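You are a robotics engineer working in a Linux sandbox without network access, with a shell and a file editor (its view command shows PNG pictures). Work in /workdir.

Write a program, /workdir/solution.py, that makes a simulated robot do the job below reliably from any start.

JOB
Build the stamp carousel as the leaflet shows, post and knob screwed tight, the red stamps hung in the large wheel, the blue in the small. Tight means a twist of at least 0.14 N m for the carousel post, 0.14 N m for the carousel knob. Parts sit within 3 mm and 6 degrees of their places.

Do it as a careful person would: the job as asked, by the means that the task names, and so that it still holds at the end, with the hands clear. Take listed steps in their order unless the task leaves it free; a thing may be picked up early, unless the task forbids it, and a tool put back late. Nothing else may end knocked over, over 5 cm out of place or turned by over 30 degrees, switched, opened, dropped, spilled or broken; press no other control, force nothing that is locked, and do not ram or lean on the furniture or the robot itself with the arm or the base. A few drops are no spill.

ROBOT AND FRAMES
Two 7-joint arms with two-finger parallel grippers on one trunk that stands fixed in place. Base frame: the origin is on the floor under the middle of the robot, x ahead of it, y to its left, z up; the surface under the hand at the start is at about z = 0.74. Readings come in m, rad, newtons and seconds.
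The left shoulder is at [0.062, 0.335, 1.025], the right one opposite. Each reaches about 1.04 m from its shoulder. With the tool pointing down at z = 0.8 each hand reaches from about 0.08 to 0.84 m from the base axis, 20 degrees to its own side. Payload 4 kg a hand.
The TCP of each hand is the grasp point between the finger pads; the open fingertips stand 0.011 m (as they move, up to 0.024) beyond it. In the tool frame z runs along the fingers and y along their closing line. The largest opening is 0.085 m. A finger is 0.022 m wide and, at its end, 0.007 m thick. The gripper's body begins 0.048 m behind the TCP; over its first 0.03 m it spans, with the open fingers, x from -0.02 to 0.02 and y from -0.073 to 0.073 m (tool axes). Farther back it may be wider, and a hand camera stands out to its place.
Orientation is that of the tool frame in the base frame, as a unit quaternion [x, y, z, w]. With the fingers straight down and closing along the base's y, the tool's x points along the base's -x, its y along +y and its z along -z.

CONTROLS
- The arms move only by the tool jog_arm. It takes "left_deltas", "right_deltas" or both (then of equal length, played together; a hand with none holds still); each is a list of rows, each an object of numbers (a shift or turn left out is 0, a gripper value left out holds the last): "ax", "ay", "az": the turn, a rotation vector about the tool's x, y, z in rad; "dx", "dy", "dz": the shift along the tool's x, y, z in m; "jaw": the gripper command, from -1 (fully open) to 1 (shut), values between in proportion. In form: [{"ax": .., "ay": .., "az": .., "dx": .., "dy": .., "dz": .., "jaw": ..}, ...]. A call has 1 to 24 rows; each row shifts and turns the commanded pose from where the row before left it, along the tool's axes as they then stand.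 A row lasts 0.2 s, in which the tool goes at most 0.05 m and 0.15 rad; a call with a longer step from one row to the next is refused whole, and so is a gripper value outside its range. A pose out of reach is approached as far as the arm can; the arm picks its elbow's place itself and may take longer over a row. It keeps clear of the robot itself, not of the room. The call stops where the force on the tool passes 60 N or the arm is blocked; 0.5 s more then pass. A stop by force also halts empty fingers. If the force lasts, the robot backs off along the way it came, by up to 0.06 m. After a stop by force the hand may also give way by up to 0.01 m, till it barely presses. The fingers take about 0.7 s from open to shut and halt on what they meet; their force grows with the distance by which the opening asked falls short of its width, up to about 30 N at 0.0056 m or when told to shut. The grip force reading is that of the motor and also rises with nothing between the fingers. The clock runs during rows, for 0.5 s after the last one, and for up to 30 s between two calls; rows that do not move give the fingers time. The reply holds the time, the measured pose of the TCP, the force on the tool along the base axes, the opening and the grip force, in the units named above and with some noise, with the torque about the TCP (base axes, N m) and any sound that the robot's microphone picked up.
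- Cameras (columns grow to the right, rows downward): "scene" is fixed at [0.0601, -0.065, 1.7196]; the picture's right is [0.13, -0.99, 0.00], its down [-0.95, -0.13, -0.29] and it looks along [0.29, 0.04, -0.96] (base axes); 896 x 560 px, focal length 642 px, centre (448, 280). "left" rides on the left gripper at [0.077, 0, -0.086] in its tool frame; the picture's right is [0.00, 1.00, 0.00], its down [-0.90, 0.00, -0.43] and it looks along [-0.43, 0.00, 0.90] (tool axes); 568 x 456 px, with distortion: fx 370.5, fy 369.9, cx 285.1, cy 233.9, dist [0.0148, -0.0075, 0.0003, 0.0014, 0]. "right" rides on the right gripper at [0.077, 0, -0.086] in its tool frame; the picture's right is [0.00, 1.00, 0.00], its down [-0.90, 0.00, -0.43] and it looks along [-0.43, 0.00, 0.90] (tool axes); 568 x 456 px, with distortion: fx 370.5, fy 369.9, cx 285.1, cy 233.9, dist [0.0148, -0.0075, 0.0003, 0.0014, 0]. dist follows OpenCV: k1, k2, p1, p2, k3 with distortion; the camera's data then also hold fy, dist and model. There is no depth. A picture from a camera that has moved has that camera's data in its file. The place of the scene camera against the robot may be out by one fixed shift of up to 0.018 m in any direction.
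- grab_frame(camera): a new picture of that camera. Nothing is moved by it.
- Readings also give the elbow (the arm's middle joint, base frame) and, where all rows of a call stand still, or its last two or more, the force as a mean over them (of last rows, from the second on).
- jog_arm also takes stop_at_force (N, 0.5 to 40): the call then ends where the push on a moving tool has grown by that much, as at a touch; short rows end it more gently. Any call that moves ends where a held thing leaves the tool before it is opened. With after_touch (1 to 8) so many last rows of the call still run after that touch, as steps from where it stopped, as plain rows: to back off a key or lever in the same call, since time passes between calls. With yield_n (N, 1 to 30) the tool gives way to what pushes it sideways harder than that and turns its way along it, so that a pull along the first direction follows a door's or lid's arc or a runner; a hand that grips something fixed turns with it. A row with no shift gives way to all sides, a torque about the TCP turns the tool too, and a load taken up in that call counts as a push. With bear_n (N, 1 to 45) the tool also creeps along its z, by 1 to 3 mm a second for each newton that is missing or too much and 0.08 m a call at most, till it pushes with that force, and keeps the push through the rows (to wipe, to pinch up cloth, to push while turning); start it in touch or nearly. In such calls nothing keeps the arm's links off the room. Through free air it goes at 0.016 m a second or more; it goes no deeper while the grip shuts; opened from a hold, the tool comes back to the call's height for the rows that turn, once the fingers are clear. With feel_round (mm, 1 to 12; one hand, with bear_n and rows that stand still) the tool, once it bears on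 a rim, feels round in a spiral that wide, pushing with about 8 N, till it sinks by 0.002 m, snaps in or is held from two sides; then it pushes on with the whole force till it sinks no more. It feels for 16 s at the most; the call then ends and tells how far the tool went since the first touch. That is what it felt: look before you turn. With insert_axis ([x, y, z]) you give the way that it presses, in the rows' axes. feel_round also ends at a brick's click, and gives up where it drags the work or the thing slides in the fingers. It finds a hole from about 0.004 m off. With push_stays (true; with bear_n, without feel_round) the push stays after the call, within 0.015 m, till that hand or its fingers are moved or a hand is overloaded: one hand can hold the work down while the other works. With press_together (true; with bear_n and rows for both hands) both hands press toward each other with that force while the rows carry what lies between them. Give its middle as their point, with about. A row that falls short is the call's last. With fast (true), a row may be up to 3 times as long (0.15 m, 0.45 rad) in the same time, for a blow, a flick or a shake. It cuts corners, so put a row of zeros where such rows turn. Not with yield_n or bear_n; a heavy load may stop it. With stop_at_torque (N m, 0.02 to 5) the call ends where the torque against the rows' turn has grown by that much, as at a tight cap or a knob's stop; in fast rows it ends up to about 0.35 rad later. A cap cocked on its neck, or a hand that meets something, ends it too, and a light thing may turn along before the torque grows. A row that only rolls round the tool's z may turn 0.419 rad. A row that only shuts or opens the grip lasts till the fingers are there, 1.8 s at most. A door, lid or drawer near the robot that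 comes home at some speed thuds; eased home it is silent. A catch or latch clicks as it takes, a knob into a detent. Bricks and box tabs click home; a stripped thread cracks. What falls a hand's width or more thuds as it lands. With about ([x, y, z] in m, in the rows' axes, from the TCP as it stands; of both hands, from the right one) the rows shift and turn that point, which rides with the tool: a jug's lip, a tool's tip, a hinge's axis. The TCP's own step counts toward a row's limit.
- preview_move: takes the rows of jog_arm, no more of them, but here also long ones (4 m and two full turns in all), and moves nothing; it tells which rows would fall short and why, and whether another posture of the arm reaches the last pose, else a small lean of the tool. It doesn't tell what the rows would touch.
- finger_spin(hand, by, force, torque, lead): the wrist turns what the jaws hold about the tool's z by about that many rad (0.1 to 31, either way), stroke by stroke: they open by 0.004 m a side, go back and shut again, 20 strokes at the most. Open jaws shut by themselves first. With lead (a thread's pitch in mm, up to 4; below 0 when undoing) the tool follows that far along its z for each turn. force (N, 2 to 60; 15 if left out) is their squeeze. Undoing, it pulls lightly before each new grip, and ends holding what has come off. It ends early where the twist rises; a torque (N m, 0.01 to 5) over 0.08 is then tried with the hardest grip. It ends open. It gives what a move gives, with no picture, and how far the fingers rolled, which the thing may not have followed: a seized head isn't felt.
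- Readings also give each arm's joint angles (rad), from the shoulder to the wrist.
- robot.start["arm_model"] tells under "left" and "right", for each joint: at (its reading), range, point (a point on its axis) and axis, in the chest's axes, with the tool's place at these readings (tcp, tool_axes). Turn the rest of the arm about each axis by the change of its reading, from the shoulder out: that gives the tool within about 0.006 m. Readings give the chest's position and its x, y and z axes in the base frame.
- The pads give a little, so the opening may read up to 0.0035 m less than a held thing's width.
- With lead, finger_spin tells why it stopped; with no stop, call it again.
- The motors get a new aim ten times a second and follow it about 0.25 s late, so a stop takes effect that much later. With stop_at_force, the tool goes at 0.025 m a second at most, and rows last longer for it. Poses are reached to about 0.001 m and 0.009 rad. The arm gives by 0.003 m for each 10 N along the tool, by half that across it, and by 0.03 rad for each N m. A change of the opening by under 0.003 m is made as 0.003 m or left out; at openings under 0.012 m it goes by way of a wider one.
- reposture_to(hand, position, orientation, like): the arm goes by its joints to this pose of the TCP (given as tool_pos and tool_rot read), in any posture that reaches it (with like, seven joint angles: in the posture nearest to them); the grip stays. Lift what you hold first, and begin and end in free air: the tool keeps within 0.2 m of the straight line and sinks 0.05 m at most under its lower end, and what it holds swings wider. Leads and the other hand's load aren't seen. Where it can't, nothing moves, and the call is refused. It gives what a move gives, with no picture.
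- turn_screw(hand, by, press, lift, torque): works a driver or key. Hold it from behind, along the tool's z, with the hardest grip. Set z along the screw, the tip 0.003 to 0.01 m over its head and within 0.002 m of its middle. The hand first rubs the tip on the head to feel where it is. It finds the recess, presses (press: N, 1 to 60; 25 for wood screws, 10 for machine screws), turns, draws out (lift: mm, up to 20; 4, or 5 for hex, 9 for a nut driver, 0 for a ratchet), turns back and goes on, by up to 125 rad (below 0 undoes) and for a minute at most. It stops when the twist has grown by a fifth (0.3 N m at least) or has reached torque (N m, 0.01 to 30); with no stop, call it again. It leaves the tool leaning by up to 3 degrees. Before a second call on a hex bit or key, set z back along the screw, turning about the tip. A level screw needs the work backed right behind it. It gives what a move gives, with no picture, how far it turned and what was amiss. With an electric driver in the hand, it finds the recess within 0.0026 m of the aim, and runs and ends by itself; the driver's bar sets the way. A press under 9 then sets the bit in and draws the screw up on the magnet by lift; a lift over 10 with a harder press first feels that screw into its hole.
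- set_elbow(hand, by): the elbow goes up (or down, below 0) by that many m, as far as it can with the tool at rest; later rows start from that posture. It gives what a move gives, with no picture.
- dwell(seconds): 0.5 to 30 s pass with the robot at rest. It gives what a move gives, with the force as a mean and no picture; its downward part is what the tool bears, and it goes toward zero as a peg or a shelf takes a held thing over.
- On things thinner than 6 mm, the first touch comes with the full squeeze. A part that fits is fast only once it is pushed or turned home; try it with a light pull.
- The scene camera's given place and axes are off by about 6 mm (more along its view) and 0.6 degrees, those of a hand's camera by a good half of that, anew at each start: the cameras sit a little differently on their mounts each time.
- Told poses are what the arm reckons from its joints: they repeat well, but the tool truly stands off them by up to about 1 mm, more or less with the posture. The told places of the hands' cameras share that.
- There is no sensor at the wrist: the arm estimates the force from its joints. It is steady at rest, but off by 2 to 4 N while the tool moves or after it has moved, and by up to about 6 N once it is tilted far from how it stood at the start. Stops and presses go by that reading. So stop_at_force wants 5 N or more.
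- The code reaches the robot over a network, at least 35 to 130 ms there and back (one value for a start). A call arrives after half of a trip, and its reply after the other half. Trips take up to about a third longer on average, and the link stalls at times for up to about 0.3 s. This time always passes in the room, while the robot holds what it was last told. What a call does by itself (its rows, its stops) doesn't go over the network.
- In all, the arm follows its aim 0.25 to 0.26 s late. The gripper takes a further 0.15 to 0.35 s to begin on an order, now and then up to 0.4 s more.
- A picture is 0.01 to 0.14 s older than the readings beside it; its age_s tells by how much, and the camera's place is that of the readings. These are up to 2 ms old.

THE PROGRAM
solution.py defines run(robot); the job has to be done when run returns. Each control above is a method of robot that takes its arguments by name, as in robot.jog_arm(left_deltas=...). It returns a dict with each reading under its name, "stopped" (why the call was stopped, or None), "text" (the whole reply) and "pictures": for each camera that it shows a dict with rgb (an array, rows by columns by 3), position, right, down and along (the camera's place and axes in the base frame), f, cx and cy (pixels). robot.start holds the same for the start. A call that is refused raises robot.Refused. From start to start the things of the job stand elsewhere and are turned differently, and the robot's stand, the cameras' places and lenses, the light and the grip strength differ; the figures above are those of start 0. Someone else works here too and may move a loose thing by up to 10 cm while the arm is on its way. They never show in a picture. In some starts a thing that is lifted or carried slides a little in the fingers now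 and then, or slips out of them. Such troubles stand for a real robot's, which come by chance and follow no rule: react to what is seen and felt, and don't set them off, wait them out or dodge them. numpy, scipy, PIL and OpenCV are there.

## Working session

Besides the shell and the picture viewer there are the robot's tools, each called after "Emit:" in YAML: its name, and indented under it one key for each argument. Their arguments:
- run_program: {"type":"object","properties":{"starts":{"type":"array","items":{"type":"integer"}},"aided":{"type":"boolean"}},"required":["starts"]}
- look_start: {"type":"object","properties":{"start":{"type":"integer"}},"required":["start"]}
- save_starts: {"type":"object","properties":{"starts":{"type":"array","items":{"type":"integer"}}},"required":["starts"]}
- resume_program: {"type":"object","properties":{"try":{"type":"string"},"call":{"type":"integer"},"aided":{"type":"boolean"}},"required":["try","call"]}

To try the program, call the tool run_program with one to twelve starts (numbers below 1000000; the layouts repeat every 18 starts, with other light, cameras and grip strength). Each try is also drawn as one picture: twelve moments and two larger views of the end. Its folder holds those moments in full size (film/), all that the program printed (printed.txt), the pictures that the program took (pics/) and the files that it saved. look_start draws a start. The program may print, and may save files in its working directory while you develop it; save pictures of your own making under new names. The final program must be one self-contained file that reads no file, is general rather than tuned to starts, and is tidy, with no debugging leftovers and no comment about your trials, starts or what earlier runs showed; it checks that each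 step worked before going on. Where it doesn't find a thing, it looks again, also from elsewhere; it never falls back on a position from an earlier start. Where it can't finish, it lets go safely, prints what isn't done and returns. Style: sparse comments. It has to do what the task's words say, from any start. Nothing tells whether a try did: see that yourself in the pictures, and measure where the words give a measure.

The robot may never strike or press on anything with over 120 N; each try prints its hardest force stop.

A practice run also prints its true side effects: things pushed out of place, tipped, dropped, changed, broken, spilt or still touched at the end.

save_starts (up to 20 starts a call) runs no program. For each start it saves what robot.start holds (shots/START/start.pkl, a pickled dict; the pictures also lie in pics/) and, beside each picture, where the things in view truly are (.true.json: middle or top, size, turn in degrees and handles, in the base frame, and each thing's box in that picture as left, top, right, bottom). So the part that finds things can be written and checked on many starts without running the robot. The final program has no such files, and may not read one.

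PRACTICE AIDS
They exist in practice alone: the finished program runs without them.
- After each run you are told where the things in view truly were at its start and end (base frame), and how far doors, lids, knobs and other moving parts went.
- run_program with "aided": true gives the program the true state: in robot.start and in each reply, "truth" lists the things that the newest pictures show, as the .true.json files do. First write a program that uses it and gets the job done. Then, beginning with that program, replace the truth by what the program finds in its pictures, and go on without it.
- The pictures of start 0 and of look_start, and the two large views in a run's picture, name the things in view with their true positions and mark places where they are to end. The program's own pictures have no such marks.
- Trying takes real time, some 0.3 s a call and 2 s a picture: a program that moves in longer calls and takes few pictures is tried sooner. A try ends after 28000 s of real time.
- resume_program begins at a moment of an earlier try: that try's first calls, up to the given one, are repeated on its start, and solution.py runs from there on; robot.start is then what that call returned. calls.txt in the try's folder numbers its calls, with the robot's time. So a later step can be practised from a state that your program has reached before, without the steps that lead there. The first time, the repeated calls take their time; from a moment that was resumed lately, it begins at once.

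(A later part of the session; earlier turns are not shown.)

```bash
cd /workdir && cat src/5_job.py
```

```text
# ---------------------------------------------------------------- handling

class Unfinished(Exception):
    """The job cannot be carried on."""


# Where the fingertips come on the upright part, and its width there (mm).
GRIPS = {'washer': (-3, 28), 'large': (7, 30), 'small': (7, 30), 'red': (46, 22), 'blue': (46, 22), 'post': (49, 25), 'knob': (17, 30)}
PAD = np.array([0, 0, TIP - 0.007])
KEEP_CLEAR, ORBIT = 0.102, 0.13  # radii round the spindle: where no loose part may be, and where parts are carried
# Poses of the left hand for pictures, from the base: over the table, over the spindle, and farther out.
SURVEY = np.array([(-0.05, 0.25, 1.06, 1.4, 0), (-0.17, 0.14, 1.06, 0.6, 0), (0.02, 0.08, 1.06, 0.4, 0),
                   (0, 0, 0.95, 0.4, 0), (0, 0, 0.99, 2.4, 0), (0, 0, 0.97, 4.4, 0)])
OUTSKIRTS = np.array([(-0.12, 0.42, 1.04, 1.6, 0), (0.06, 0.36, 1.04, 0.8, 0), (0.08, 0.16, 0.98, 0.6, 0),
                      (-0.04, 0.13, 0.92, 4.4, 0), (-0.15, 0.03, 0.92, 3.0, 0), (-0.2, 0.22, 0.98, 2.4, 0)])


def lean(hold):
    """The tool's tilt at which the held part is upright."""
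    return np.arctan2(hold.axis[0], -hold.axis[2])


class Hands:
    """Looks for parts, picks them up and sets them down."""

    def __init__(self, robot):
        self.robot, self.scene = robot, None
        self.arms = [Arm(robot, 'left'), Arm(robot, 'right')]

    def other(self, arm):
        return self.arms[arm is self.arms[0]]

    def orbit(self, start, goal):
        """Waypoints that bring a part up to the carousel and round it, so that it is lifted late and never passes over it."""
        centre = self.scene.base.o
        begin = bearing(start[:3] - centre)
        sweep = wrap(bearing(goal[:3] - centre) - begin) * (apart(goal, centre) > 0.03)
        lead_in = abs(apart(start, centre) - ORBIT) + MM
        return [np.r_[(centre + ORBIT * heading(begin + share * sweep))[:2], 0,
                      start[3:] + (goal - start)[3:] * (lead_in + share * ORBIT * abs(sweep)) / (lead_in + ORBIT * abs(sweep))]
                for share in np.linspace(0, 1, int(abs(sweep) / 0.5) + 2)]

    def routes(self, arm, goal, opening=None):
        """Yields the lowest clear ways to the goal: up, across and down."""
        def gaps(poses):
            return self.scene.gaps(poses, opening or arm.opening, arm.held and arm.hold, [arm.held], height=0.01)

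        def margin(pose):
            return min(0.012, *(0.7 * gap + 0.3 * apart(pose, end) + 0.03 * abs(pose - end)[3:].sum() for end, gap in ends))
        ends = list(zip((arm.pose, goal), gaps([arm.pose, goal])))
        inbound = arm.held and apart(goal, self.scene.base.o) < ORBIT and apart(arm.pose, self.scene.base.o) > KEEP_CLEAR
        for detour in [self.orbit(arm.pose, goal), []] if inbound else [[]]:
            low = [arm.pose] + detour
            for z in np.arange(arm.pose[2] if detour else max(arm.pose[2], goal[2]), 1.16, 0.015):
                path = [arm.drawn_in(level(p, z)) for p in low] + [arm.drawn_in(level(p, max(z, goal[2]))) for p in (low[-1], goal)] + [goal]
                path = [b for a, b in zip([arm.pose] + path, path) if np.abs(a - b).max() > 1e-6] or [goal]
                poses = list(between(arm.pose, path, 0.01, 0.15))
                if ends[1][1] > MM and all(gap >= margin(pose) for pose, gap in zip(poses, gaps(poses))):
                    yield path
                    break

    def use(self, arm):
        """Gets the other hand out of the way."""
        self.arm = arm
        self.park(self.other(arm))

    def park(self, arm):
        if np.abs(arm.pose - arm.home).max() > 0.02:
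            over = [arm.drawn_in(level(arm.pose, max(1.05, arm.pose[2]))), arm.home]
            arm.move(*(next(self.routes(arm, arm.home), over) if self.scene else over))

    def travel(self, arm, goal, then=(), opening=None):
        """Goes to the goal if it can go on from there as given; tells whether it went."""
        self.use(arm)
        for path in self.routes(arm, goal, opening):
            if arm.can(*path, *then):
                if not arm.move(*path, stride=0.03 if arm.held else 0.045, opening=opening):
                    raise Mishap('the %s hand was stopped on its way' % arm.side)
                return True
            log('   cannot', arm.side, goal, len(path)) #DEV
        log('   no way', arm.side, goal) #DEV
        return False

    def views_from(self, arm, poses):
        views = []
        for pose in poses:
            while min(self.scene.gaps([arm.drawn_in(pose)], 0.085)) < 0.025 and pose[2] < 1.12:
                pose = raised(pose, 0.02)
            if self.travel(arm, arm.drawn_in(pose), opening=0.085):
                views.append(arm.look())
        return views

    def views_over(self, arm, poses):
        poses = np.r_[self.scene.base.o[:2], 0, 0, 0] + poses * [1, arm.sign, 1, arm.sign, 1]
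        lowest = max(t.top for t in self.scene.things) + 0.05
        return self.views_from(arm, [level(pose, max(pose[2], lowest)) for pose in poses])

    def views_round(self, point, height, spread):
        """Pictures of a place from three sides."""
        arm = min(self.arms, key=lambda a: np.linalg.norm(point - a.shoulder) - 0.15 * (a is self.arm))
        yaw = bearing(point - arm.shoulder) + arm.sign * 1.0
        return self.views_from(arm, [np.r_[(point + spread * heading(yaw + a))[:2], height, yaw, 0] for a in (np.pi, 1.6, -1.6)])

    def find_base(self):
        ground = TABLE + MAT_THICKNESS
        for (x, y), arm in itertools.product(((0.38, 0.05), (0.30, 0.25), (0.50, 0.20)), self.arms):
            self.use(arm)
            arm.move(np.array([x, y * arm.sign, 1.10, 0.3 * arm.sign, 0]))
            view = arm.look()
            spots = sorted(round_spots(view, 'base', ground), key=lambda s: -s[0])[:4]
            fits = [fit(Thing('base', np.r_[p[:2], ground]), [view], solids([]), standing('base'), (8, 4, 2)) for _, p in spots]
            best = max(fits, key=lambda t: t.support, default=None)
            log('base', [(t.o, round(float(t.support), 2)) for t in fits]) #DEV
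            if best and best.support > 0.35:
                return best
        raise Unfinished('the carousel base was not found')

    def survey(self):
        scene = self.scene = Scene(self.find_base())
        views, places = {}, {}
        for arm in self.arms:
            views[arm] = self.views_over(arm, SURVEY)
            calibrate(arm, views[arm], [scene.base, scene.mat], (12, 8, 5, 3, 2))
            places[arm] = scene.base.o
        for arm in self.arms:
            arm.offset(scene.base.o - places[arm])
            for view in views[arm]:
                view.update()
        every = [view for arm in self.arms for view in views[arm]]
        scene.find_leaflet(every)
        scene.detect(every)
        for arm in self.arms:
            calibrate(arm, views[arm], [scene.mat] + scene.things, (3, 2, 1.5))
            log('eye', arm.side, arm.eye * 1000, 'bias', arm.bias * 1000, 'base', scene.base.o) #DEV
        if not scene.complete:
            self.search()
        for thing in scene.loose('washer', 'post'):
            if thing.tilt < 0.1 and (thing.kind == 'post' or thing.o[2] > scene.floor(thing.o) + PEG_HEIGHT / 2):
                scene.things.append(Thing('cup' if thing.kind == 'post' else 'peg', np.r_[thing.o[:2], scene.floor(thing.o)]))
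        for t in scene.loose(): log('  ', t.kind, t.o, round(np.degrees(t.tilt)), round(t.support, 2)) #DEV

    def examine(self, views, least):
        self.scene.refresh(views)
        self.scene.detect(views, least)

    def search(self):
        """Looks round the place where a part was lost, then farther and farther afield, till none is missing."""
        place, self.scene.lost_at, views = self.scene.lost_at, None, []
        rounds = [] if place is None else [functools.partial(self.views_round, place, 1.0, 0.07)]
        rounds += [functools.partial(self.views_over, arm, poses) for poses in (SURVEY, OUTSKIRTS) for arm in (self.arm, self.other(self.arm))]
        for k, pictures in enumerate(rounds):
            log('search', k, [k for k in PARTS if self.scene.missing(k)], place) #DEV
            views += pictures()
            self.examine(views, 0.56 if k < 2 else 0.47)
            if self.scene.complete:
                break
        self.scene.lost_at = None

    def inspect(self, thing):
        """Measures a tipped part anew, close up."""
        views = self.views_round(thing.mark, 0.88, 0.05)
        self.scene.forget(thing)
        self.scene.detect(views)
        found = min(self.scene.loose(thing.kind), key=lambda t: apart(t.mark, thing.mark), default=None)
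        if found is None or apart(found.mark, thing.mark) > 0.02:
            raise Mishap('the %s is not where it was' % NAMES[thing.kind])
        log('inspected', found.kind, found.o, found.axis, np.degrees(found.tilt), found.support) #DEV
        return found

    def grasps(self, arm, thing, tilts):
        """Yields the reachable ways to take the part: pose and width."""
        tips, width = MM * np.array(GRIPS[thing.kind])
        if thing.tilt < 0.25:
            places, yaws = [(tips + TIP - PAD[2], width)], yaws_like(0, np.pi / 12)
        else:
            places, yaws = [(MARKS[thing.kind], width)], yaws_like(bearing(thing.axis), np.pi)
            places += [(0.008, 2 * thing.radius)] * (thing.kind in ('red', 'blue'))
        for (height, width), yaw, tilt in itertools.product(places, yaws, tilts):
            pose = self.scene.off_floor(pose_at(thing.at(height), PAD - [0.006 * np.sin(tilt), 0, 0], yaw, tilt))
            if arm.strain(pose) < 1:
                yield pose, width

    def room(self, pose, opening, hold=None, ignore=(), way=UP):
        """The clearance on the last stretch to the pose."""
        stretch = (pose + np.r_[back * way, 0, 0] for back in (0, 0.015, 0.03, 0.05, 0.07, 0.1))
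        return min(self.scene.gaps(stretch, opening, hold, ignore))

    def pick(self, thing, options):
        """Grips the part by the first of the options (arm, pose, width) that has room; returns the arm or None."""
        options = [(self.room(pose, width + PLAY, ignore=[thing]), arm, pose, width) for arm, pose, width in options]
        options = sorted((o for o in options if o[0] > 0.002), key=lambda o: -min(o[0], 0.008) // 0.002)
        for room, arm, pose, width in options[:12]:
            hover = level(pose, max(thing.top + 0.015, self.scene.mat.o[2] + 0.07) + TIP)
            if self.travel(arm, hover, then=[pose], opening=width + PLAY):
                log('pick', thing.kind, arm.side, pose, 'room', round(room, 4)) #DEV
                self.close_on(arm, thing, pose + self.sight(arm, thing, 0.007), width)
                return arm
        return None

    def sight(self, arm, thing, leeway):
        """Checks in a new picture that the part and its neighbours are still there; returns how far it has shifted."""
        before, views = thing.mark, [arm.look()]
        seen = refit(thing, views, self.scene.without(thing), AROUND)
        log('   sight', (seen.mark - before) * 1000, round(seen.support, 2), round(seen.shown, 2)) #DEV
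        if seen.support < 0.38:
            self.scene.forget(thing)
            raise Mishap('the %s is not where it was' % NAMES[thing.kind])
        thing.o, thing.R = seen.o, seen.R
        if not self.scene.refresh(views) or apart(seen.mark, before) > leeway:
            raise Mishap('things have moved')
        return np.r_[seen.mark - before, 0, 0]

    def close_on(self, arm, thing, pose, width):
        if not arm.creep(level(pose, arm.pose[2]), pose):
            self.scene.forget(thing)
            raise Mishap('the fingers met something on the way down')
        self.sight(arm, thing, 0.004)
        arm.grip(0)
        if abs(arm.opening - width) > 0.004:
            log('   grip', arm.opening) #DEV
            arm.grip(width + PLAY)
            self.scene.forget(thing)
            raise Mishap('the %s was not gripped' % NAMES[thing.kind])
        # The pads centre the part and square its axis.
        hold = thing.seen_from(arm.p, arm.R)
        hold.shift(np.r_[0, -hold.mark[1], 0, np.cross(hold.axis, unit(hold.axis * [1, 0, 1]))], hold.mark)
        arm.take(thing, hold)
        seen = fit(thing, [arm.look()], self.scene.without(thing), slack(xy=0.001), (3, 2, 1))
        log('   grip', arm.opening, hold.o * 1000, (seen.o - thing.o) @ arm.R * 1000, round(seen.support, 2)) #DEV
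        if seen.support > 0.4:
            arm.take(thing, seen.seen_from(arm.p, arm.R))

    def lift(self, arm):
        if not arm.move(raised(arm.pose, 0.03), stride=0.01):
            raise Mishap('the %s could not be lifted' % NAMES[arm.held.kind])

    def check_hold(self, arm, view):
        """Measures how the part sits in the fingers now: as before, slid down, or else turned."""
        thing, others, (x, y, _), still = arm.held, self.scene.without(arm.held), arm.R.T, np.zeros(3)
        fits = []
        for doubt, slid, along, across, tilt in ((0, 0, 0, 0.3, 0), (0.07, 0, 3, 0.2, 0), (0.07, 5, 3, 0.2, 0), (0.07, 10, 3, 0.2, 0),
                                                 (0.07, 16, 3, 0.2, 0), (0.14, 0, 3, 1, 0.06), (0.14, 5, 3, 1, 0.06)):
            freedom = np.array([np.r_[across * MM * x, still], np.r_[0.4 * MM * y, still], np.r_[along * MM * UP, still],
                                np.r_[still, tilt * y], np.r_[still, 0.03 * thing.axis * (thing.kind in WHEELS)]]).T
            seen = fit(Thing(thing.kind, thing.o - slid * MM * UP, thing.R), [view], others, freedom, (4, 2, 1), arm.p + arm.R @ PAD)
            fits.append((seen.support - doubt, seen))
        seen = max(fits, key=lambda f: f[0])[1]
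        hold = seen.seen_from(arm.p, arm.R)
        log('   hold', (hold.o - arm.hold.o) * 1000, round(lean(hold) - lean(arm.hold), 3), np.array([f[1].support for f in fits]).round(2), round(seen.shown, 2)) #DEV
        if seen.support > 0.35:
            arm.take(thing, hold)
        else:
            arm.jog([arm.pose] * 3)  # notices if it is gone

    def release(self, arm):
        """Opens the fingers and lifts them clear of the part."""
        thing, arm.held = arm.held, None
        arm.grip(arm.opening + PLAY - 0.002)
        arm.move(level(arm.pose, max(arm.pose[2] + 0.04, thing.top + 0.02 + TIP)), stride=0.015)

    def landings(self, arm, hold, tilt, taker):
        """Yields poses with room that put the part down on the mat at that tool tilt, the handiest first."""
        scene, options, axes = self.scene, [], frame([0, 0, 0, 0, tilt])
        model = Thing(hold.kind, axes @ hold.o, axes @ hold.R)
        middle = (model.points.min(0) + model.points.max(0)) / 2
        size, height = np.hypot(*(model.points - middle)[:, :2].T).max(), middle[2] - model.bottom
        cylinders = scene.without(arm.held)
        for cell in itertools.product(np.arange(-0.12, 0.13, 0.02), np.arange(-0.26, 0.27, 0.02), [0]):
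            spot = scene.mat.place(np.array(cell))
            if scene.inset(spot) < size + 0.012 or apart(spot, scene.base.o) < KEEP_CLEAR + size + 0.02:
                continue
            free = scene.gap(spot + arc(size / MM + 10, 10, circle(24))[:, :3], cylinders)
            awkward = taker.stretch(np.r_[spot + 0.08 * UP, 0, 0])
            if free < 0.01 or awkward > 0.9 or scene.gap(spot[None] + 0.005 * UP, cylinders) < 0.01:
                continue
            cost = 2 * apart(spot, arm.pose) + awkward ** 2 - 30 * free + 8 * max(0.0, -cell[0] - 0.03)  # away from the table's edge
            for yaw in yaws_like(0, np.pi / 6):
                pose = scene.off_floor(pose_at(spot + height * UP, middle @ axes, yaw, tilt))
                if arm.strain(pose) < 0.9:
                    options.append((cost + 0.15 * abs(yaw - arm.pose[3]) + arm.strain(pose) ** 2, pose))
        for _, pose in sorted(options, key=lambda o: o[0])[:600]:
            again = scene.off_floor(pose_at(pose[:3] + frame(pose) @ hold.mark, PAD, pose[3], 0.8 * np.sign(model.axis[0])))
            if (self.room(pose, 0.04, hold, [arm.held]) > 0.01
                    and (model.tilt < 0.25 or (arm.strain(again) < 0.9 and self.room(again, 0.04, ignore=[arm.held]) > 0.01))):
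                yield pose

    def tilts_to_rest(self, hold):
        """The tool tilts that stand the held part up, or else lay it on its side."""
        sides = [lean(hold) + k * np.radians(LYING[hold.kind][0]) for k in (-1, 1) if hold.kind in LYING]
        return [tilt for tilt in [lean(hold)] + sorted(wrap(np.array(sides)), key=abs) if abs(tilt) < 1.0]

    def set_down(self, arm, taker=None):
        """Puts the held part on a free spot that the taker reaches, upright if it can be."""
        thing, scene = arm.held, self.scene
        for tilt in self.tilts_to_rest(arm.hold):
            for pose in itertools.islice(self.landings(arm, arm.hold, tilt, taker or arm), 15):
                if self.travel(arm, raised(pose, 0.03), then=[pose]):
                    spot, upright = thing.o, thing.tilt < 0.25
                    self.check_hold(arm, arm.look())
                    if upright and thing.tilt > 0.02:
                        arm.move(pose_at(spot, arm.hold.o, pose[3], np.clip(lean(arm.hold), tilt - 0.25, tilt + 0.25)))
                    rest = scene.off_floor(raised(arm.pose, scene.floor(thing.o) - thing.bottom))
                    if arm.creep(raised(rest, 0.004)):
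                        arm.creep(rest, stride=0.0015)
                    log('set down', thing.kind, arm.side, arm.pose, thing.o, np.degrees(thing.tilt)) #DEV
                    self.release(arm)
                    thing.R = spin(thing.yaw) if upright else thing.R
                    thing.o = thing.o + (scene.floor(thing.o) - thing.bottom) * UP
                    self.sight(arm, thing, 0.015)
                    return
        raise Mishap('there is no free spot for the %s' % NAMES[thing.kind])

    def lies_free(self, thing):
        """Whether nothing of the carousel is above the part."""
        roofs = solids([t for t in self.scene.things if not t.loose and t.bottom > thing.bottom + 0.02])
        return all(self.scene.gap(thing.points + up * UP, roofs) > MM for up in np.arange(0.01, 0.1, 0.006) if thing.top + up > 0.78)

    def drag(self, thing):
        """Pinches a part from the side and draws it away from the carousel; tells whether a hand got at it."""
        scene, options = self.scene, []
        outward, middle = bearing(thing.mark - scene.base.o), thing.points.mean(0)
        for arm, swing, tilt, point in itertools.product(self.arms, np.arange(-4, 5) * 0.3, (0.5, 0.75, 1.0, 1.2), (thing.mark, middle)):
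            for yaw in yaws_like(outward + swing, 2 * np.pi):
                pose = scene.off_floor(pose_at(point, PAD, yaw, tilt))
                x, y, z = thing.seen_from(pose[:3], frame(pose)).points.T
                y = y[(abs(x) < 0.013) & (z < TIP + 0.002)]
                if len(y) > 5 and 0.015 < np.ptp(y) < 0.085 - PLAY and arm.strain(pose) < 1:
                    pose[:3] += frame(pose)[:, 1] * (y.min() + y.max()) / 2
                    room = self.room(pose, np.ptp(y) + PLAY, ignore=[thing], way=-frame(pose)[:, 2])
                    options.append((tilt + abs(swing) + arm.strain(pose) - 200 * min(room, 0.008), room, arm, pose, np.ptp(y) + PLAY))
        for _, room, arm, pose, opening in sorted((o for o in options if o[1] > 0.002), key=lambda o: o[0])[:20]:
            away = pose + np.r_[0.06 * heading(pose[3]) + 0.003 * UP, 0, 0]
            if self.travel(arm, pose - np.r_[0.07 * frame(pose)[:, 2], 0, 0], then=[pose, away], opening=opening):
                log('drag', thing.kind, arm.side, pose, opening, room) #DEV
                start = arm.pose
                if arm.creep(pose):
                    arm.grip(0)
                    arm.creep(raised(pose, 0.003), away)
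                    arm.creep(raised(arm.pose, -0.003))
                    arm.grip(opening)
                thing.o = thing.o + (arm.pose - pose)[:3] * [1, 1, 0]
                arm.creep(arm.pose + start - pose)
                scene.forget(thing)
                self.search()
                return True
        return False

    def shift(self, thing, taker=None):
        """Moves a part to a free spot, turning it upright or at least so that it can be next time."""
        thing = self.inspect(thing) if thing.tilt > 0.25 else thing
        options = []
        for arm in self.arms if self.lies_free(thing) else []:
            for pose, width in self.grasps(arm, thing, np.arange(-5, 6) * 0.2 if thing.tilt > 0.25 else (0, 0.3, -0.3, 0.6, -0.6)):
                hold = thing.seen_from(pose[:3], frame(pose))
                rests = self.tilts_to_rest(hold)
                by_mark = np.linalg.norm(hold.mark - PAD) < 0.02 or thing.tilt < 0.25
                if rests and (by_mark or rests[0] != lean(hold)):
                    cost = 2 * max(abs(pose[4]), abs(rests[0])) + 3 * (rests[0] != lean(hold)) + arm.strain(pose) ** 2
                    options.append((cost + 0.1 * abs(pose[3] - arm.pose[3]) + 0.3 * (arm is not self.arm), arm, pose, width))
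        options = [o[1:] for o in sorted(options, key=lambda o: o[0])]
        for first in range(0, len(options), 12):
            arm = self.pick(thing, options[first:first + 12])
            if arm:
                self.lift(arm)
                return self.set_down(arm, taker)
        if not (apart(thing.mark, self.scene.base.o) < ORBIT and self.drag(thing)):
            raise Mishap('no hand can get at the %s' % NAMES[thing.kind])

    def fetch(self, arm, thing, yaw):
        """Grips an upright part from straight above, or else makes that possible; tells whether it is held."""
        if thing.tilt < 0.25:
            options = sorted(self.grasps(arm, thing, [0]),
                             key=lambda o: abs(o[0][3] - yaw) + abs(o[0][3] - arm.pose[3]) + 3 * arm.strain(o[0]) ** 2)
            if self.pick(thing, [(arm, *option) for option in options]):
                return True
        self.shift(thing, arm)
        return False

    def recover(self):
        """Brings the working hand back to a safe, empty state."""
        arm = self.arm
        if arm.dropped:
            self.scene.forget(arm.held)
            arm.held = None
        elif arm.pose[2] < 1.08:
            arm.creep(arm.drawn_in(raised(arm.pose, 0.06)))
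        if arm.held:
            self.set_down(arm)

    def leave(self):
        for _ in range(3):
            with contextlib.suppress(Mishap, self.robot.Refused):
                if self.arm.held:
                    self.recover()
                self.park(self.arm)
                self.park(self.other(self.arm))
                return
```

```bash
cd /workdir && cat src/6_build.py; cat dev/rec.py; cat build.sh
```

```text
# ---------------------------------------------------------------- the carousel

# The leaflet's steps: a part with the heights over the mat (mm) of its seat and of the spindle's tip, or stamps with their wheel.
STEPS = [('washer', 80, 120), ('large', 85, 120), ('red', 'large'), ('post', 108, 120),
         ('washer', 184, 222), ('small', 189, 222), ('blue', 'small'), ('knob', 211, 222)]
STAMPS = {'large': 'red', 'small': 'blue'}
HANG = 0.039  # of a stamp's underside below its wheel's
TURNS = {'post': 4, 'knob': 6}  # from the first touch of the threads to the seat
SNUG, TIGHT = 0.2, 0.3  # N m, with room for the error of the arm's estimate


class Builder(Hands):
    def __init__(self, robot):
        super().__init__(robot)
        self.stack, self.hung, self.step = [], {}, STEPS[0]

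    def slot(self, wheel, k):
        """Its direction, and the place of the stamp that hangs in it."""
        _, pitch, slots = WHEELS[wheel.kind]
        angle = wheel.yaw + 2 * np.pi * k / slots
        return angle, wheel.o + pitch * MM * heading(angle) - HANG * UP

    def track(self, thing, views, shifts=(np.zeros(2),), least=0.4):
        """Measures the carousel by one of its parts; tells whether that part was seen."""
        seen = refit(thing, views, self.scene.without(thing), shifts)
        log('   track', thing.kind, (seen.o - thing.o)[:2] * 1000, round(np.degrees(seen.yaw), 1), round(seen.support, 2), round(seen.shown, 2)) #DEV
        if seen.support < least or seen.shown < (0.12 if thing.kind in WHEELS else 0.3):
            return False
        thing.R = seen.R
        for part in [self.scene.base] + self.stack:
            part.o = np.r_[seen.o[:2], part.o[2]]
        for (wheel, k), stamp in self.hung.items():
            stamp.o = self.slot(wheel, k)[1]
        return True

    def find_spindle(self, views):
        return any(self.track(t, views) for t in self.stack[::-1] + [self.scene.base] if t.kind != 'washer')

    def examine(self, views, least):
        """Also follows the carousel, checks its slots, and finds a part that was left on the spindle."""
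        scene, wheels = self.scene, [t for t in self.stack if t.kind in WHEELS]
        for thing in wheels or [scene.base]:
            near = nearest_views(views, thing.mark, 4)
            if not self.track(thing, near):
                spots = sorted((s for view in near for s in round_spots(view, thing.kind, thing.o[2])), key=lambda s: -s[0])
                self.track(thing, near, [p - thing.o for _, p in spots[:3]], 0.55)
        for wheel, k in ((wheel, k) for wheel in wheels for k in range(WHEELS[wheel.kind][2])):
            stamp = self.hung.get((wheel, k)) or Thing(STAMPS[wheel.kind], self.slot(wheel, k)[1])
            seen = refit(stamp, nearest_views(views, stamp.mark, 4), scene.without(stamp))
            log('   slot', wheel.kind, k, (wheel, k) in self.hung, (seen.o - stamp.o)[:2] * 1000, round(seen.support, 2), round(seen.shown, 2)) #DEV
            if stamp in scene.things and seen.shown > 0.5 and seen.support < 0.25:
                scene.forget(self.hung.pop((wheel, k)))
            elif stamp not in scene.things and seen.support > least and scene.missing(stamp.kind):
                stamp.loose, self.hung[wheel, k] = False, stamp
                scene.things.append(stamp)
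        super().examine(views, least)
        kind, *heights = self.step
        if len(heights) == 2 and scene.missing(kind):
            fits = [fit(Thing(kind, scene.base.at(z * MM)), nearest_views(views, scene.base.at(z * MM), 4), scene.without(),
                        slack(xy=0.001, z=0.002), (3, 1.5)) for z in range(heights[0], heights[1] + 2, 4)]
            if kind in WHEELS:
                fits = [refit(t, nearest_views(views, t.o, 4), scene.without(), [np.zeros(2)]) for t in fits]
            best = max(fits, key=lambda t: t.support)
            log('   on the spindle?', kind, best.o, best.support) #DEV
            scene.things += [best] * bool(best.support > least)

    def on_spindle(self, thing):
        return apart(thing.o, self.scene.base.o) < 0.005 and thing.tilt < 0.25

    def clear_ground(self):
        """Moves one part that stands too near the spindle; tells whether there was one."""
        near = [t for t in self.scene.loose() if t.kind != 'large' and not self.on_spindle(t)
                and np.hypot(*(t.points - self.scene.base.o)[:, :2].T).min() < KEEP_CLEAR]
        if near:
            self.shift(near[0])
        return bool(near)

    def available(self, kind):
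        if not self.scene.loose(kind):
            self.search()
        if not self.scene.loose(kind):
            raise Unfinished('a %s cannot be found' % NAMES[kind])
        return self.scene.loose(kind)

    def handiness(self, arm, thing):
        """Lower is better; over 1 the arm cannot take the part where it is."""
        stretch = arm.stretch(np.r_[thing.mark + 0.02 * UP, 0, 0])
        return 2.0 if stretch > 0.98 else 0.6 * stretch + 0.3 * (arm is not self.arm)

    def mount(self, kind, seat, tip):
        """Makes one attempt to put a part on the spindle; tells whether it is on."""
        scene = self.scene
        seat, tip = scene.base.o[2] + seat * MM, scene.base.o[2] + tip * MM
        above = np.r_[scene.base.o[:2], tip + 0.06, 0, 0]
        arm, thing = min(itertools.product(self.arms, self.available(kind)), key=lambda o: self.handiness(*o)
                         + 3 * (o[0].stretch(above) > 0.98) + (o[1].tilt > 0.25) - 2 * self.on_spindle(o[1]))
        yaw = bearing(scene.base.o - arm.shoulder) + arm.sign * (2.6 if kind in TURNS else 1.6)
        if kind in WHEELS and not self.on_spindle(thing) and self.travel(arm, above + [0, 0, 0, yaw, 0]):
            if not self.find_spindle([arm.look()]):  # now, as the wheel will hide it
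                raise Mishap('the carousel is not where it was')
        if not self.fetch(arm, thing, yaw):
            return False
        if not self.on_spindle(thing):
            self.lift(arm)
            self.line_up(arm, seat, tip, yaw)
        self.thread(arm, seat + TURNS.get(kind, 0) * PITCH * MM, tip)
        if kind in TURNS:
            self.screw(arm, seat)
        thing.o, thing.R = np.r_[scene.base.o[:2], seat], spin(thing.yaw)
        self.release(arm)
        seen = refit(thing, [arm.look()], scene.without(thing), [np.zeros(2)])
        log('   mounted', (seen.o - thing.o) * 1000, round(seen.support, 2), round(seen.shown, 2)) #DEV
        if seen.support < 0.3:
            scene.forget(thing)
            raise Mishap('the %s is not on its seat' % NAMES[kind])
        thing.R, thing.loose = seen.R, False
        self.stack.append(thing)
        return True

    def line_up(self, arm, seat, tip, easy):
        """Brings the held part just over the spindle's tip, at about the easy yaw."""
        thing, base = arm.held, self.scene.base

        def over(z, yaw):
            return pose_at(np.r_[base.o[:2], z], arm.hold.o, yaw, lean(arm.hold))
        yaws = yaws_like(easy, 0.5)
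        if thing.kind in WHEELS:  # two slots lie along the mat, as the leaflet shows them
            yaws = yaws_like(arm.pose[3] + self.scene.mat.yaw + np.pi / 2 - thing.yaw, 2 * np.pi / WHEELS[thing.kind][2])
        for yaw in sorted(yaws, key=lambda a: abs(a - easy))[:5]:
            if self.travel(arm, over(tip + 0.02, yaw), then=[over(seat, yaw)]):
                break
        else:
            raise Mishap('the %s hand does not reach the spindle' % arm.side)
        view = arm.look()
        self.check_hold(arm, view)
        if abs(lean(arm.hold)) > (0.05 if thing.kind in TURNS else 0.15):
            raise Mishap('the %s sits askew in the fingers' % NAMES[thing.kind])
        if thing.kind not in WHEELS and not self.find_spindle([view]):
            raise Mishap('the carousel is not where it was')
        arm.settle(over(tip + 0.004, yaw))
        log('mount', thing.kind, arm.side, arm.pose, 'off', (thing.o - base.o)[:2] * 1000) #DEV

    def thread(self, arm, rest, tip):
        """Lowers the held part over the spindle till it rests at that height, feeling round where it catches."""
        thing = arm.held

        def lower(z, stride):
            return thing.o[2] < z or arm.creep(raised(arm.pose, z - thing.o[2]), stride=stride)
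        for _ in range(1 if thing.kind in TURNS else 3):
            lower(max(rest, tip - 0.016), 0.001) and lower(rest + 0.003, 0.003) and lower(rest - 0.0015, 0.001)
            log('   lowered', (thing.o[2] - rest) * 1000, arm.reply[arm.side + '_force']) #DEV
            if thing.o[2] < rest + 0.0028:
                return
            arm.feel(3 if thing.o[2] > tip - 0.004 else 2)
        if thing.o[2] > rest + 0.004:
            raise Mishap('the %s does not go down the spindle' % NAMES[thing.kind])

    def screw(self, arm, seat):
        """Screws the part down, and checks by the turns it took that the twist comes from its seat."""
        thing, turns, snug = arm.held, 0.0, False
        while not snug and turns < TURNS[thing.kind] + 4:
            rolled, snug = arm.twist(4 * np.pi, SNUG)
            turns += max(rolled / (2 * np.pi), 0.5 * (not snug))
        if snug and turns > TURNS[thing.kind] / 2:
            for _ in range(2):
                arm.twist(0.5, TIGHT)
            return
        if snug:
            arm.twist(-2 * np.pi * (turns + 2), 1.0)
        if arm.opening > (GRIPS[thing.kind][1] + 3) * MM:
            self.release(arm)
            self.scene.forget(thing)
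        raise Mishap('the thread of the %s did not take' % NAMES[thing.kind])

    def hanging_poses(self, arm, wheel, k, hold):
        """The ways into a slot, best first: the poses beside the rim, in the slot and at rest."""
        angle, place = self.slot(wheel, k)
        beside = place + (wheel.radius + hold.radius + 0.012 - apart(place, wheel.o)) * heading(angle)
        ways = []
        for swing, cost in ((0, 0), (0.45, 0.5), (-0.45, 0.5), (np.pi, 1.5), (np.pi - 0.45, 2), (np.pi + 0.45, 2)):
            for yaw in yaws_like(angle + swing, 2 * np.pi):
                way = [pose_at(point + up * UP, hold.o, yaw, lean(hold)) for point, up in ((beside, 0.013), (place, 0.013), (place, 0.0005))]
                strain = max(map(arm.strain, way))
                if strain < 1:
                    ways.append((cost + 2 * strain ** 4, way))
        return [way for _, way in sorted(ways, key=lambda w: w[0])]

    def hang(self, kind, wheel):
        """Makes one attempt to hang a stamp; tells whether the wheel was full."""
        scene, wheel = self.scene, next(t for t in self.stack if t.kind == wheel)
        empty = [k for k in range(WHEELS[wheel.kind][2]) if (wheel, k) not in self.hung]
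        if not empty:
            return True
        usual = Thing(kind, [0, 0, TIP + GRIPS[kind][0] * MM], frame(np.zeros(5)))

        def far(arm, point):
            return np.linalg.norm(point - self.other(arm).shoulder) - np.linalg.norm(point - arm.shoulder)
        # Each hand begins with the stamps and slots that the other one reaches worst.
        ways = {(arm, k): self.hanging_poses(arm, wheel, k, usual) for arm in self.arms for k in empty}
        choices = [(3 * (self.handiness(arm, t) > 1) + (t.tilt > 0.25) + 0.3 * (arm is not self.arm)
                    - far(arm, t.o) - far(arm, self.slot(wheel, k)[1]), arm, k, t)
                   for (arm, k), found in ways.items() if found for t in self.available(kind)]
        if not choices:
            raise Unfinished('a slot of the %s is out of reach' % NAMES[wheel.kind])
        _, arm, k, stamp = min(choices, key=lambda c: c[0])
        if not self.fetch(arm, stamp, ways[arm, k][0][0][3]):
            return False
        self.lift(arm)
        for k, way in ((j, way) for j in sorted(empty, key=lambda j: j != k) for way in self.hanging_poses(arm, wheel, j, arm.hold)):
            if min(scene.gaps(way, 0.032, arm.hold, [stamp, wheel])) > 0.002 and self.travel(arm, way[0], then=way[1:]):
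                self.insert(arm, wheel, k)
                return False
        raise Mishap('no free slot can be reached')

    def insert(self, arm, wheel, k):
        """Slides the held stamp into the slot beside it and lets it down."""
        stamp, view = arm.held, arm.look()
        self.check_hold(arm, view)
        if abs(lean(arm.hold)) > 0.12:
            raise Mishap('the stamp sits askew in the fingers')
        if not self.track(wheel, [view]):
            raise Mishap('the carousel is not where it was')
        yaw = arm.pose[3]
        beside, inside, _ = min(self.hanging_poses(arm, wheel, k, arm.hold) or [[arm.pose] * 3], key=lambda w: abs(w[0][3] - yaw))
        if not arm.creep(beside, inside) or apart(stamp.o, self.slot(wheel, k)[1]) > 0.005:
            arm.move(beside, stride=0.01)
            raise Mishap('the stamp did not go into the slot')
        for attempt in range(3):
            arm.creep(pose_at(self.slot(wheel, k)[1], arm.hold.o, inside[3], lean(arm.hold)), stride=0.003)
            log('hang', stamp.kind, k, arm.side, arm.pose, 'off', (stamp.o - self.slot(wheel, k)[1]) * 1000, arm.reply[arm.side + '_force']) #DEV
            self.release(arm)
            stamp.o, stamp.R, stamp.loose, self.hung[wheel, k] = self.slot(wheel, k)[1], np.eye(3), False, stamp
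            views = [arm.look()]
            self.track(wheel, views)
            seen = refit(stamp, views, self.scene.without(stamp), AROUND)
            log('   hung', (seen.o - stamp.o) * 1000, round(seen.support, 2), round(seen.shown, 2)) #DEV
            if seen.support < 0.35:
                self.scene.forget(self.hung.pop((wheel, k)))
                raise Mishap('the stamp did not stay in its slot')
            if apart(seen.o, stamp.o) < 0.0025 or attempt == 2:
                return
            stamp.o = seen.o
            del self.hung[wheel, k]
            tips, width = MM * np.array(GRIPS[stamp.kind])
            self.close_on(arm, stamp, pose_at(stamp.at(tips + 0.002), [0, 0, TIP], inside[3], 0), width)

    def do(self, step):
        self.step, trouble, mishaps = step, False, 0
        for _ in range(60):
            try:
                if trouble:
                    self.recover()
                    trouble = False
                    self.search()
                if not self.clear_ground() and (self.hang if len(step) == 2 else self.mount)(*step):
                    return
            except Mishap as mishap:
                print('Trying again: %s.' % mishap)
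                trouble, mishaps = True, mishaps + 1
                if mishaps > 12:
                    break
        raise Unfinished('the %s could not be put in place' % NAMES[step[0]])

    def review(self):
        """Looks the carousel over and hangs again any stamp that has come out."""
        self.examine(self.views_over(self.arm, SURVEY[3:]), 0.56)
        for step in STEPS:
            if len(step) == 2:
                self.do(step)


def run(robot):
    builder = Builder(robot)
    to_do = [(NAMES[step[0]] + 's' * (len(step) == 2), functools.partial(builder.do, step)) for step in STEPS]
    to_do = [('finding the parts', builder.survey)] + to_do + [('the last check', builder.review)]
    try:
        while to_do:
            to_do[0][1]()
            del to_do[0]
        print('The carousel is built.')
    except (Unfinished, Mishap, robot.Refused) as reason:
        print('Stopped: %s. Not done: %s.' % (reason, ', '.join(name for name, _ in to_do)))
    builder.leave()


# ---- dev recorder
import pickle as _pk, time as _tm
np.set_printoptions(precision=3, suppress=True, linewidth=200)
_log = open('log.txt', 'w'); _print = print; _st = {'n': 0, 't': 0}
def log(*a):
    _print('%4d %4.0f' % (_st['n'], _st['t']), *a, file=_log, flush=True)
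def print(*a):
    log(*a)
    if not str(a[0]).startswith('   '): _print(_st['n'], *a)
class _Rec:
    def __init__(s, robot):
        s._r = robot; s.start = robot.start; s.Refused = robot.Refused; s._f = open('rec.pkl', 'wb'); s._put('start', {}, robot.start); s.t0=_tm.time()
    def _put(s, name, k, r):
        r = dict(r)
        if r.get('pictures'): r['pictures'] = {c: dict(P, rgb=cv2.imencode('.png', P['rgb'])[1]) for c, P in r['pictures'].items()}
        _pk.dump((name, k, r), s._f); s._f.flush()
    def __getattr__(s, name):
        f = getattr(s._r, name)
        def g(**k):
            t=_tm.time(); _st['n'] += 1
            try: r = f(**k)
            except s.Refused as e:
                s._put(name, k, {'refused': str(e)}); print('REFUSED', name, str(e)[:200]); raise
            r['real'] = _tm.time()-t; _st['t'] = r.get('time', _st['t'])
            s._put(name, k, r)
            for l in r['text'].split('\n'):
                if name != 'grab_frame' and not l.startswith(('time', 'left_', 'right_', 'chest', 'left joints', 'right joints', 'every row', 'truth', 'stopped')): log('      |', l[:260])
            return r
        return g
_run = run
def run(robot):
    r = _Rec(robot)
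    _run(r)
    _print('real', round(_tm.time()-r.t0), 'cpu', round(_tm.process_time()))
#!/bin/bash
cd /workdir
if [ "$1" = final ]; then cat src/*.py | grep -v '#DEV' > solution.py; else cat src/*.py "$@" dev/rec.py > solution.py; fi
python -m py_compile solution.py && wc -l solution.py
```

Emit:
run_program:
  starts: [13,9,7,2]
  aided: true

```text
start 13: the program ran to its end; ended at 980 s after 423 calls; force stops 0; side effects: none; picture: runs/012_start13/film.png
truly, at the start (base frame, m): brass washer middle [0.538, -0.085, 0.759], turned -90.0 degrees; large wheel middle [0.571, 0.27, 0.76], turned -90.0 degrees; red knob stamp middle [0.463, 0.475, 0.771], turned 74.0 degrees; red knob stamp middle [0.375, 0.142, 0.78], turned -20.0 degrees; red knob stamp middle [0.404, 0.264, 0.78], turned -49.0 degrees; red knob stamp middle [0.415, 0.375, 0.771], turned -26.0 degrees; red knob stamp middle [0.41, -0.061, 0.78], turned 70.0 degrees; red knob stamp middle [0.423, -0.108, 0.78], turned 166.0 degrees; brass washer middle [0.478, -0.085, 0.759], turned -90.0 degrees; small wheel middle [0.583, -0.175, 0.76], turned -90.0 degrees; blue knob stamp middle [0.371, -0.224, 0.78], turned -27.0 degrees; blue knob stamp middle [0.362, -0.069, 0.78], turned 67.0 degrees; blue knob stamp middle [0.629, -0.024, 0.78], turned 99.0 degrees; blue knob stamp middle [0.501, -0.232, 0.78], turned -99.0 degrees; carousel post middle [0.613, -0.08, 0.806], turned 90.0 degrees; carousel knob middle [0.723, 0.022, 0.758], turned 84.0 degrees
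truly, at the end (base frame, m): large wheel middle [0.524, 0.06, 0.845], turned -94.0 degrees; red knob stamp middle [0.528, 0.119, 0.826], turned 71.0 degrees; red knob stamp middle [0.47, 0.034, 0.826], turned 110.0 degrees; red knob stamp middle [0.578, 0.085, 0.826], turned -111.0 degrees; red knob stamp middle [0.474, 0.092, 0.826], turned 15.0 degrees; small wheel middle [0.524, 0.06, 0.948], turned -93.0 degrees; blue knob stamp middle [0.523, 0.023, 0.929], turned -30.0 degrees; blue knob stamp middle [0.561, 0.058, 0.929], turned -41.0 degrees; blue knob stamp middle [0.526, 0.097, 0.929], turned 81.0 degrees; blue knob stamp middle [0.487, 0.062, 0.929], turned -117.0 degrees; carousel knob middle [0.523, 0.06, 0.977], turned -148.0 degrees; folded yellow t-shirt middle [0.513, -0.384, 0.771], turned -89.0 degrees; folded yellow t-shirt middle [0.523, -0.38, 0.75], turned -91.0 degrees
234 Trying again: the small wheel is not where it was.
422 The carousel is built.
real 1626 cpu 45

start 9: the program ran to its end; ended at 543 s after 461 calls; force stops 0; side effects: none; picture: runs/012_start9/film.png
truly, at the start (base frame, m): brass washer middle [0.488, -0.135, 0.759], turned -90.0 degrees; large wheel middle [0.521, 0.22, 0.76], turned -90.0 degrees; red knob stamp middle [0.404, 0.366, 0.752], turned -158.0 degrees; red knob stamp middle [0.338, 0.215, 0.78], turned -90.0 degrees; red knob stamp middle [0.578, 0.107, 0.78], turned 145.0 degrees; red knob stamp middle [0.315, 0.351, 0.771], turned 153.0 degrees; red knob stamp middle [0.313, 0.074, 0.78], turned 151.0 degrees; red knob stamp middle [0.642, -0.026, 0.766], turned 21.0 degrees; brass washer middle [0.428, -0.135, 0.759], turned -90.0 degrees; small wheel middle [0.544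, -0.215, 0.76], turned 178.0 degrees; blue knob stamp middle [0.442, -0.176, 0.78], turned -171.0 degrees; blue knob stamp middle [0.46, -0.089, 0.78], turned 112.0 degrees; blue knob stamp middle [0.351, -0.032, 0.78], turned -79.0 degrees; blue knob stamp middle [0.311, -0.073, 0.78], turned 93.0 degrees; carousel post middle [0.563, -0.13, 0.806], turned 90.0 degrees; carousel knob middle [0.355, 0.127, 0.765], turned 122.0 degrees
truly, at the end (base frame, m): large wheel middle [0.473, 0.01, 0.845], turned -91.0 degrees; red knob stamp middle [0.422, -0.02, 0.826], turned 70.0 degrees; red knob stamp middle [0.423, 0.041, 0.826], turned -31.0 degrees; red knob stamp middle [0.527, 0.039, 0.826], turned 86.0 degrees; red knob stamp middle [0.475, 0.069, 0.826], turned 167.0 degrees; red knob stamp middle [0.525, -0.022, 0.826], turned 117.0 degrees; red knob stamp middle [0.643, -0.026, 0.765], turned 26.0 degrees; brass washer middle [0.428, -0.135, 0.759], turned -90.0 degrees; small wheel middle [0.544, -0.215, 0.76], turned 178.0 degrees; blue knob stamp middle [0.442, -0.176, 0.78], turned -171.0 degrees; blue knob stamp middle [0.436, -0.25, 0.78], turned 128.0 degrees; blue knob stamp middle [0.351, -0.032, 0.78], turned -79.0 degrees; blue knob stamp middle [0.311, -0.073, 0.78], turned 93.0 degrees; carousel post middle [0.563, -0.13, 0.806], turned 90.0 degrees; carousel knob middle [0.355, 0.127, 0.765], turned 122.0 degrees; folded yellow t-shirt middle [0.463, -0.435, 0.771], turned -89.0 degrees
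232 Trying again: the fingers met something on the way down.
251 Trying again: no hand can get at the red stamp.
270 Trying again: no hand can get at the red stamp.
289 Trying again: no hand can get at the red stamp.
308 Trying again: no hand can get at the red stamp.
327 Trying again: no hand can get at the red stamp.
346 Trying again: no hand can get at the red stamp.
365 Trying again: no hand can get at the red stamp.
384 Trying again: no hand can get at the red stamp.
403 Trying again: no hand can get at the red stamp.
422 Trying again: no hand can get at the red stamp.
441 Trying again: no hand can get at the red stamp.
460 Trying again: no hand can get at the red stamp.
460 Stopped: the red stamp could not be put in place. Not done: red stamps, post, washer, small wheel, blue stamps, knob, the last check.
real 831 cpu 71

start 7: the program ran to its end; ended at 864 s after 642 calls; force stops 0; side effects: none; picture: runs/012_start7/film.png
truly, at the start (base frame, m): brass washer middle [0.488, -0.035, 0.759], turned -90.0 degrees; large wheel middle [0.521, 0.32, 0.76], turned -90.0 degrees; red knob stamp middle [0.405, 0.352, 0.78], turned -116.0 degrees; red knob stamp middle [0.377, 0.265, 0.78], turned -17.0 degrees; red knob stamp middle [0.505, 0.027, 0.78], turned -90.0 degrees; red knob stamp middle [0.341, 0.443, 0.771], turned -134.0 degrees; red knob stamp middle [0.35, 0.133, 0.78], turned 12.0 degrees; red knob stamp middle [0.316, 0.223, 0.78], turned 160.0 degrees; brass washer middle [0.428, -0.035, 0.759], turned -90.0 degrees; small wheel middle [0.533, -0.125, 0.76], turned -90.0 degrees; blue knob stamp middle [0.368, 0.053, 0.78], turned 135.0 degrees; blue knob stamp middle [0.312, 0.055, 0.78], turned 93.0 degrees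; blue knob stamp middle [0.335, -0.04, 0.78], turned 128.0 degrees; blue knob stamp middle [0.403, -0.155, 0.78], turned -90.0 degrees; carousel post middle [0.563, -0.03, 0.806], turned 90.0 degrees; carousel knob middle [0.305, -0.177, 0.765], turned -12.0 degrees
truly, at the end (base frame, m): large wheel middle [0.473, 0.11, 0.845], turned -92.0 degrees; red knob stamp middle [0.422, 0.141, 0.826], turned -67.0 degrees; red knob stamp middle [0.525, 0.137, 0.826], turned -51.0 degrees; red knob stamp middle [0.434, -0.11, 0.78], turned -75.0 degrees; red knob stamp middle [0.475, 0.169, 0.826], turned -121.0 degrees; red knob stamp middle [0.554, 0.229, 0.78], turned -48.0 degrees; red knob stamp middle [0.471, 0.049, 0.826], turned 12.0 degrees; small wheel middle [0.533, -0.125, 0.76], turned -90.0 degrees; blue knob stamp middle [0.368, 0.053, 0.78], turned 135.0 degrees; blue knob stamp middle [0.312, 0.055, 0.78], turned 93.0 degrees; blue knob stamp middle [0.335, -0.04, 0.78], turned 128.0 degrees; blue knob stamp middle [0.403, -0.155, 0.78], turned -90.0 degrees; carousel post middle [0.563, -0.03, 0.806], turned 90.0 degrees; carousel knob middle [0.305, -0.177, 0.765], turned -12.0 degrees; folded yellow t-shirt middle [0.463, -0.335, 0.771], turned -89.0 degrees; folded yellow t-shirt middle [0.473, -0.33, 0.75], turned -91.0 degrees
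176 Trying again: the carousel is not where it was.
214 Trying again: the carousel is not where it was.
252 Trying again: the carousel is not where it was.
290 Trying again: the carousel is not where it was.
328 Trying again: the carousel is not where it was.
366 Trying again: the carousel is not where it was.
404 Trying again: the carousel is not where it was.
442 Trying again: the carousel is not where it was.
480 Trying again: the carousel is not where it was.
518 Trying again: the carousel is not where it was.
556 Trying again: the carousel is not where it was.
594 Trying again: the carousel is not where it was.
632 Trying again: the carousel is not where it was.
632 Stopped: the red stamp could not be put in place. Not done: red stamps, post, washer, small wheel, blue stamps, knob, the last check.
real 1242 cpu 52

start 2: the program ran to its end; ended at 975 s after 422 calls; force stops 0; side effects: none; picture: runs/012_start2/film.png
truly, at the start (base frame, m): brass washer middle [0.538, -0.235, 0.759], turned -90.0 degrees; large wheel middle [0.571, 0.12, 0.76], turned -90.0 degrees; red knob stamp middle [0.365, 0.195, 0.78], turned 85.0 degrees; red knob stamp middle [0.539, -0.19, 0.78], turned -158.0 degrees; red knob stamp middle [0.61, -0.045, 0.78], turned 104.0 degrees; red knob stamp middle [0.366, 0.246, 0.771], turned -30.0 degrees; red knob stamp middle [0.394, 0.098, 0.78], turned -22.0 degrees; red knob stamp middle [0.388, -0.015, 0.78], turned -167.0 degrees; brass washer middle [0.478, -0.235, 0.759], turned -90.0 degrees; small wheel middle [0.582, -0.341, 0.76], turned -177.0 degrees; blue knob stamp middle [0.394, -0.25, 0.78], turned -60.0 degrees; blue knob stamp middle [0.44, -0.367, 0.78], turned -145.0 degrees; blue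 knob stamp middle [0.667, -0.173, 0.771], turned 80.0 degrees; blue knob stamp middle [0.492, -0.338, 0.78], turned 74.0 degrees; carousel post middle [0.613, -0.23, 0.806], turned 90.0 degrees; carousel knob middle [0.456, 0.048, 0.765], turned -153.0 degrees
truly, at the end (base frame, m): large wheel middle [0.524, -0.09, 0.845], turned -91.0 degrees; red knob stamp middle [0.577, -0.061, 0.826], turned 62.0 degrees; red knob stamp middle [0.472, -0.118, 0.826], turned 104.0 degrees; red knob stamp middle [0.525, -0.03, 0.826], turned -13.0 degrees; red knob stamp middle [0.473, -0.059, 0.826], turned -67.0 degrees; small wheel middle [0.523, -0.09, 0.948], turned -178.0 degrees; blue knob stamp middle [0.486, -0.09, 0.929], turned -88.0 degrees; blue knob stamp middle [0.523, -0.052, 0.929], turned 66.0 degrees; carousel post middle [0.523, -0.09, 0.914], turned 179.0 degrees; carousel knob middle [0.523, -0.09, 0.977], turned -152.0 degrees; folded yellow t-shirt middle [0.513, -0.534, 0.771], turned -89.0 degrees; folded yellow t-shirt middle [0.523, -0.53, 0.75], turned -91.0 degrees
307 Trying again: the blue stamp slipped out of the fingers.
377 Trying again: the knob slipped out of the fingers.
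421 The carousel is built.
real 1655 cpu 39
```

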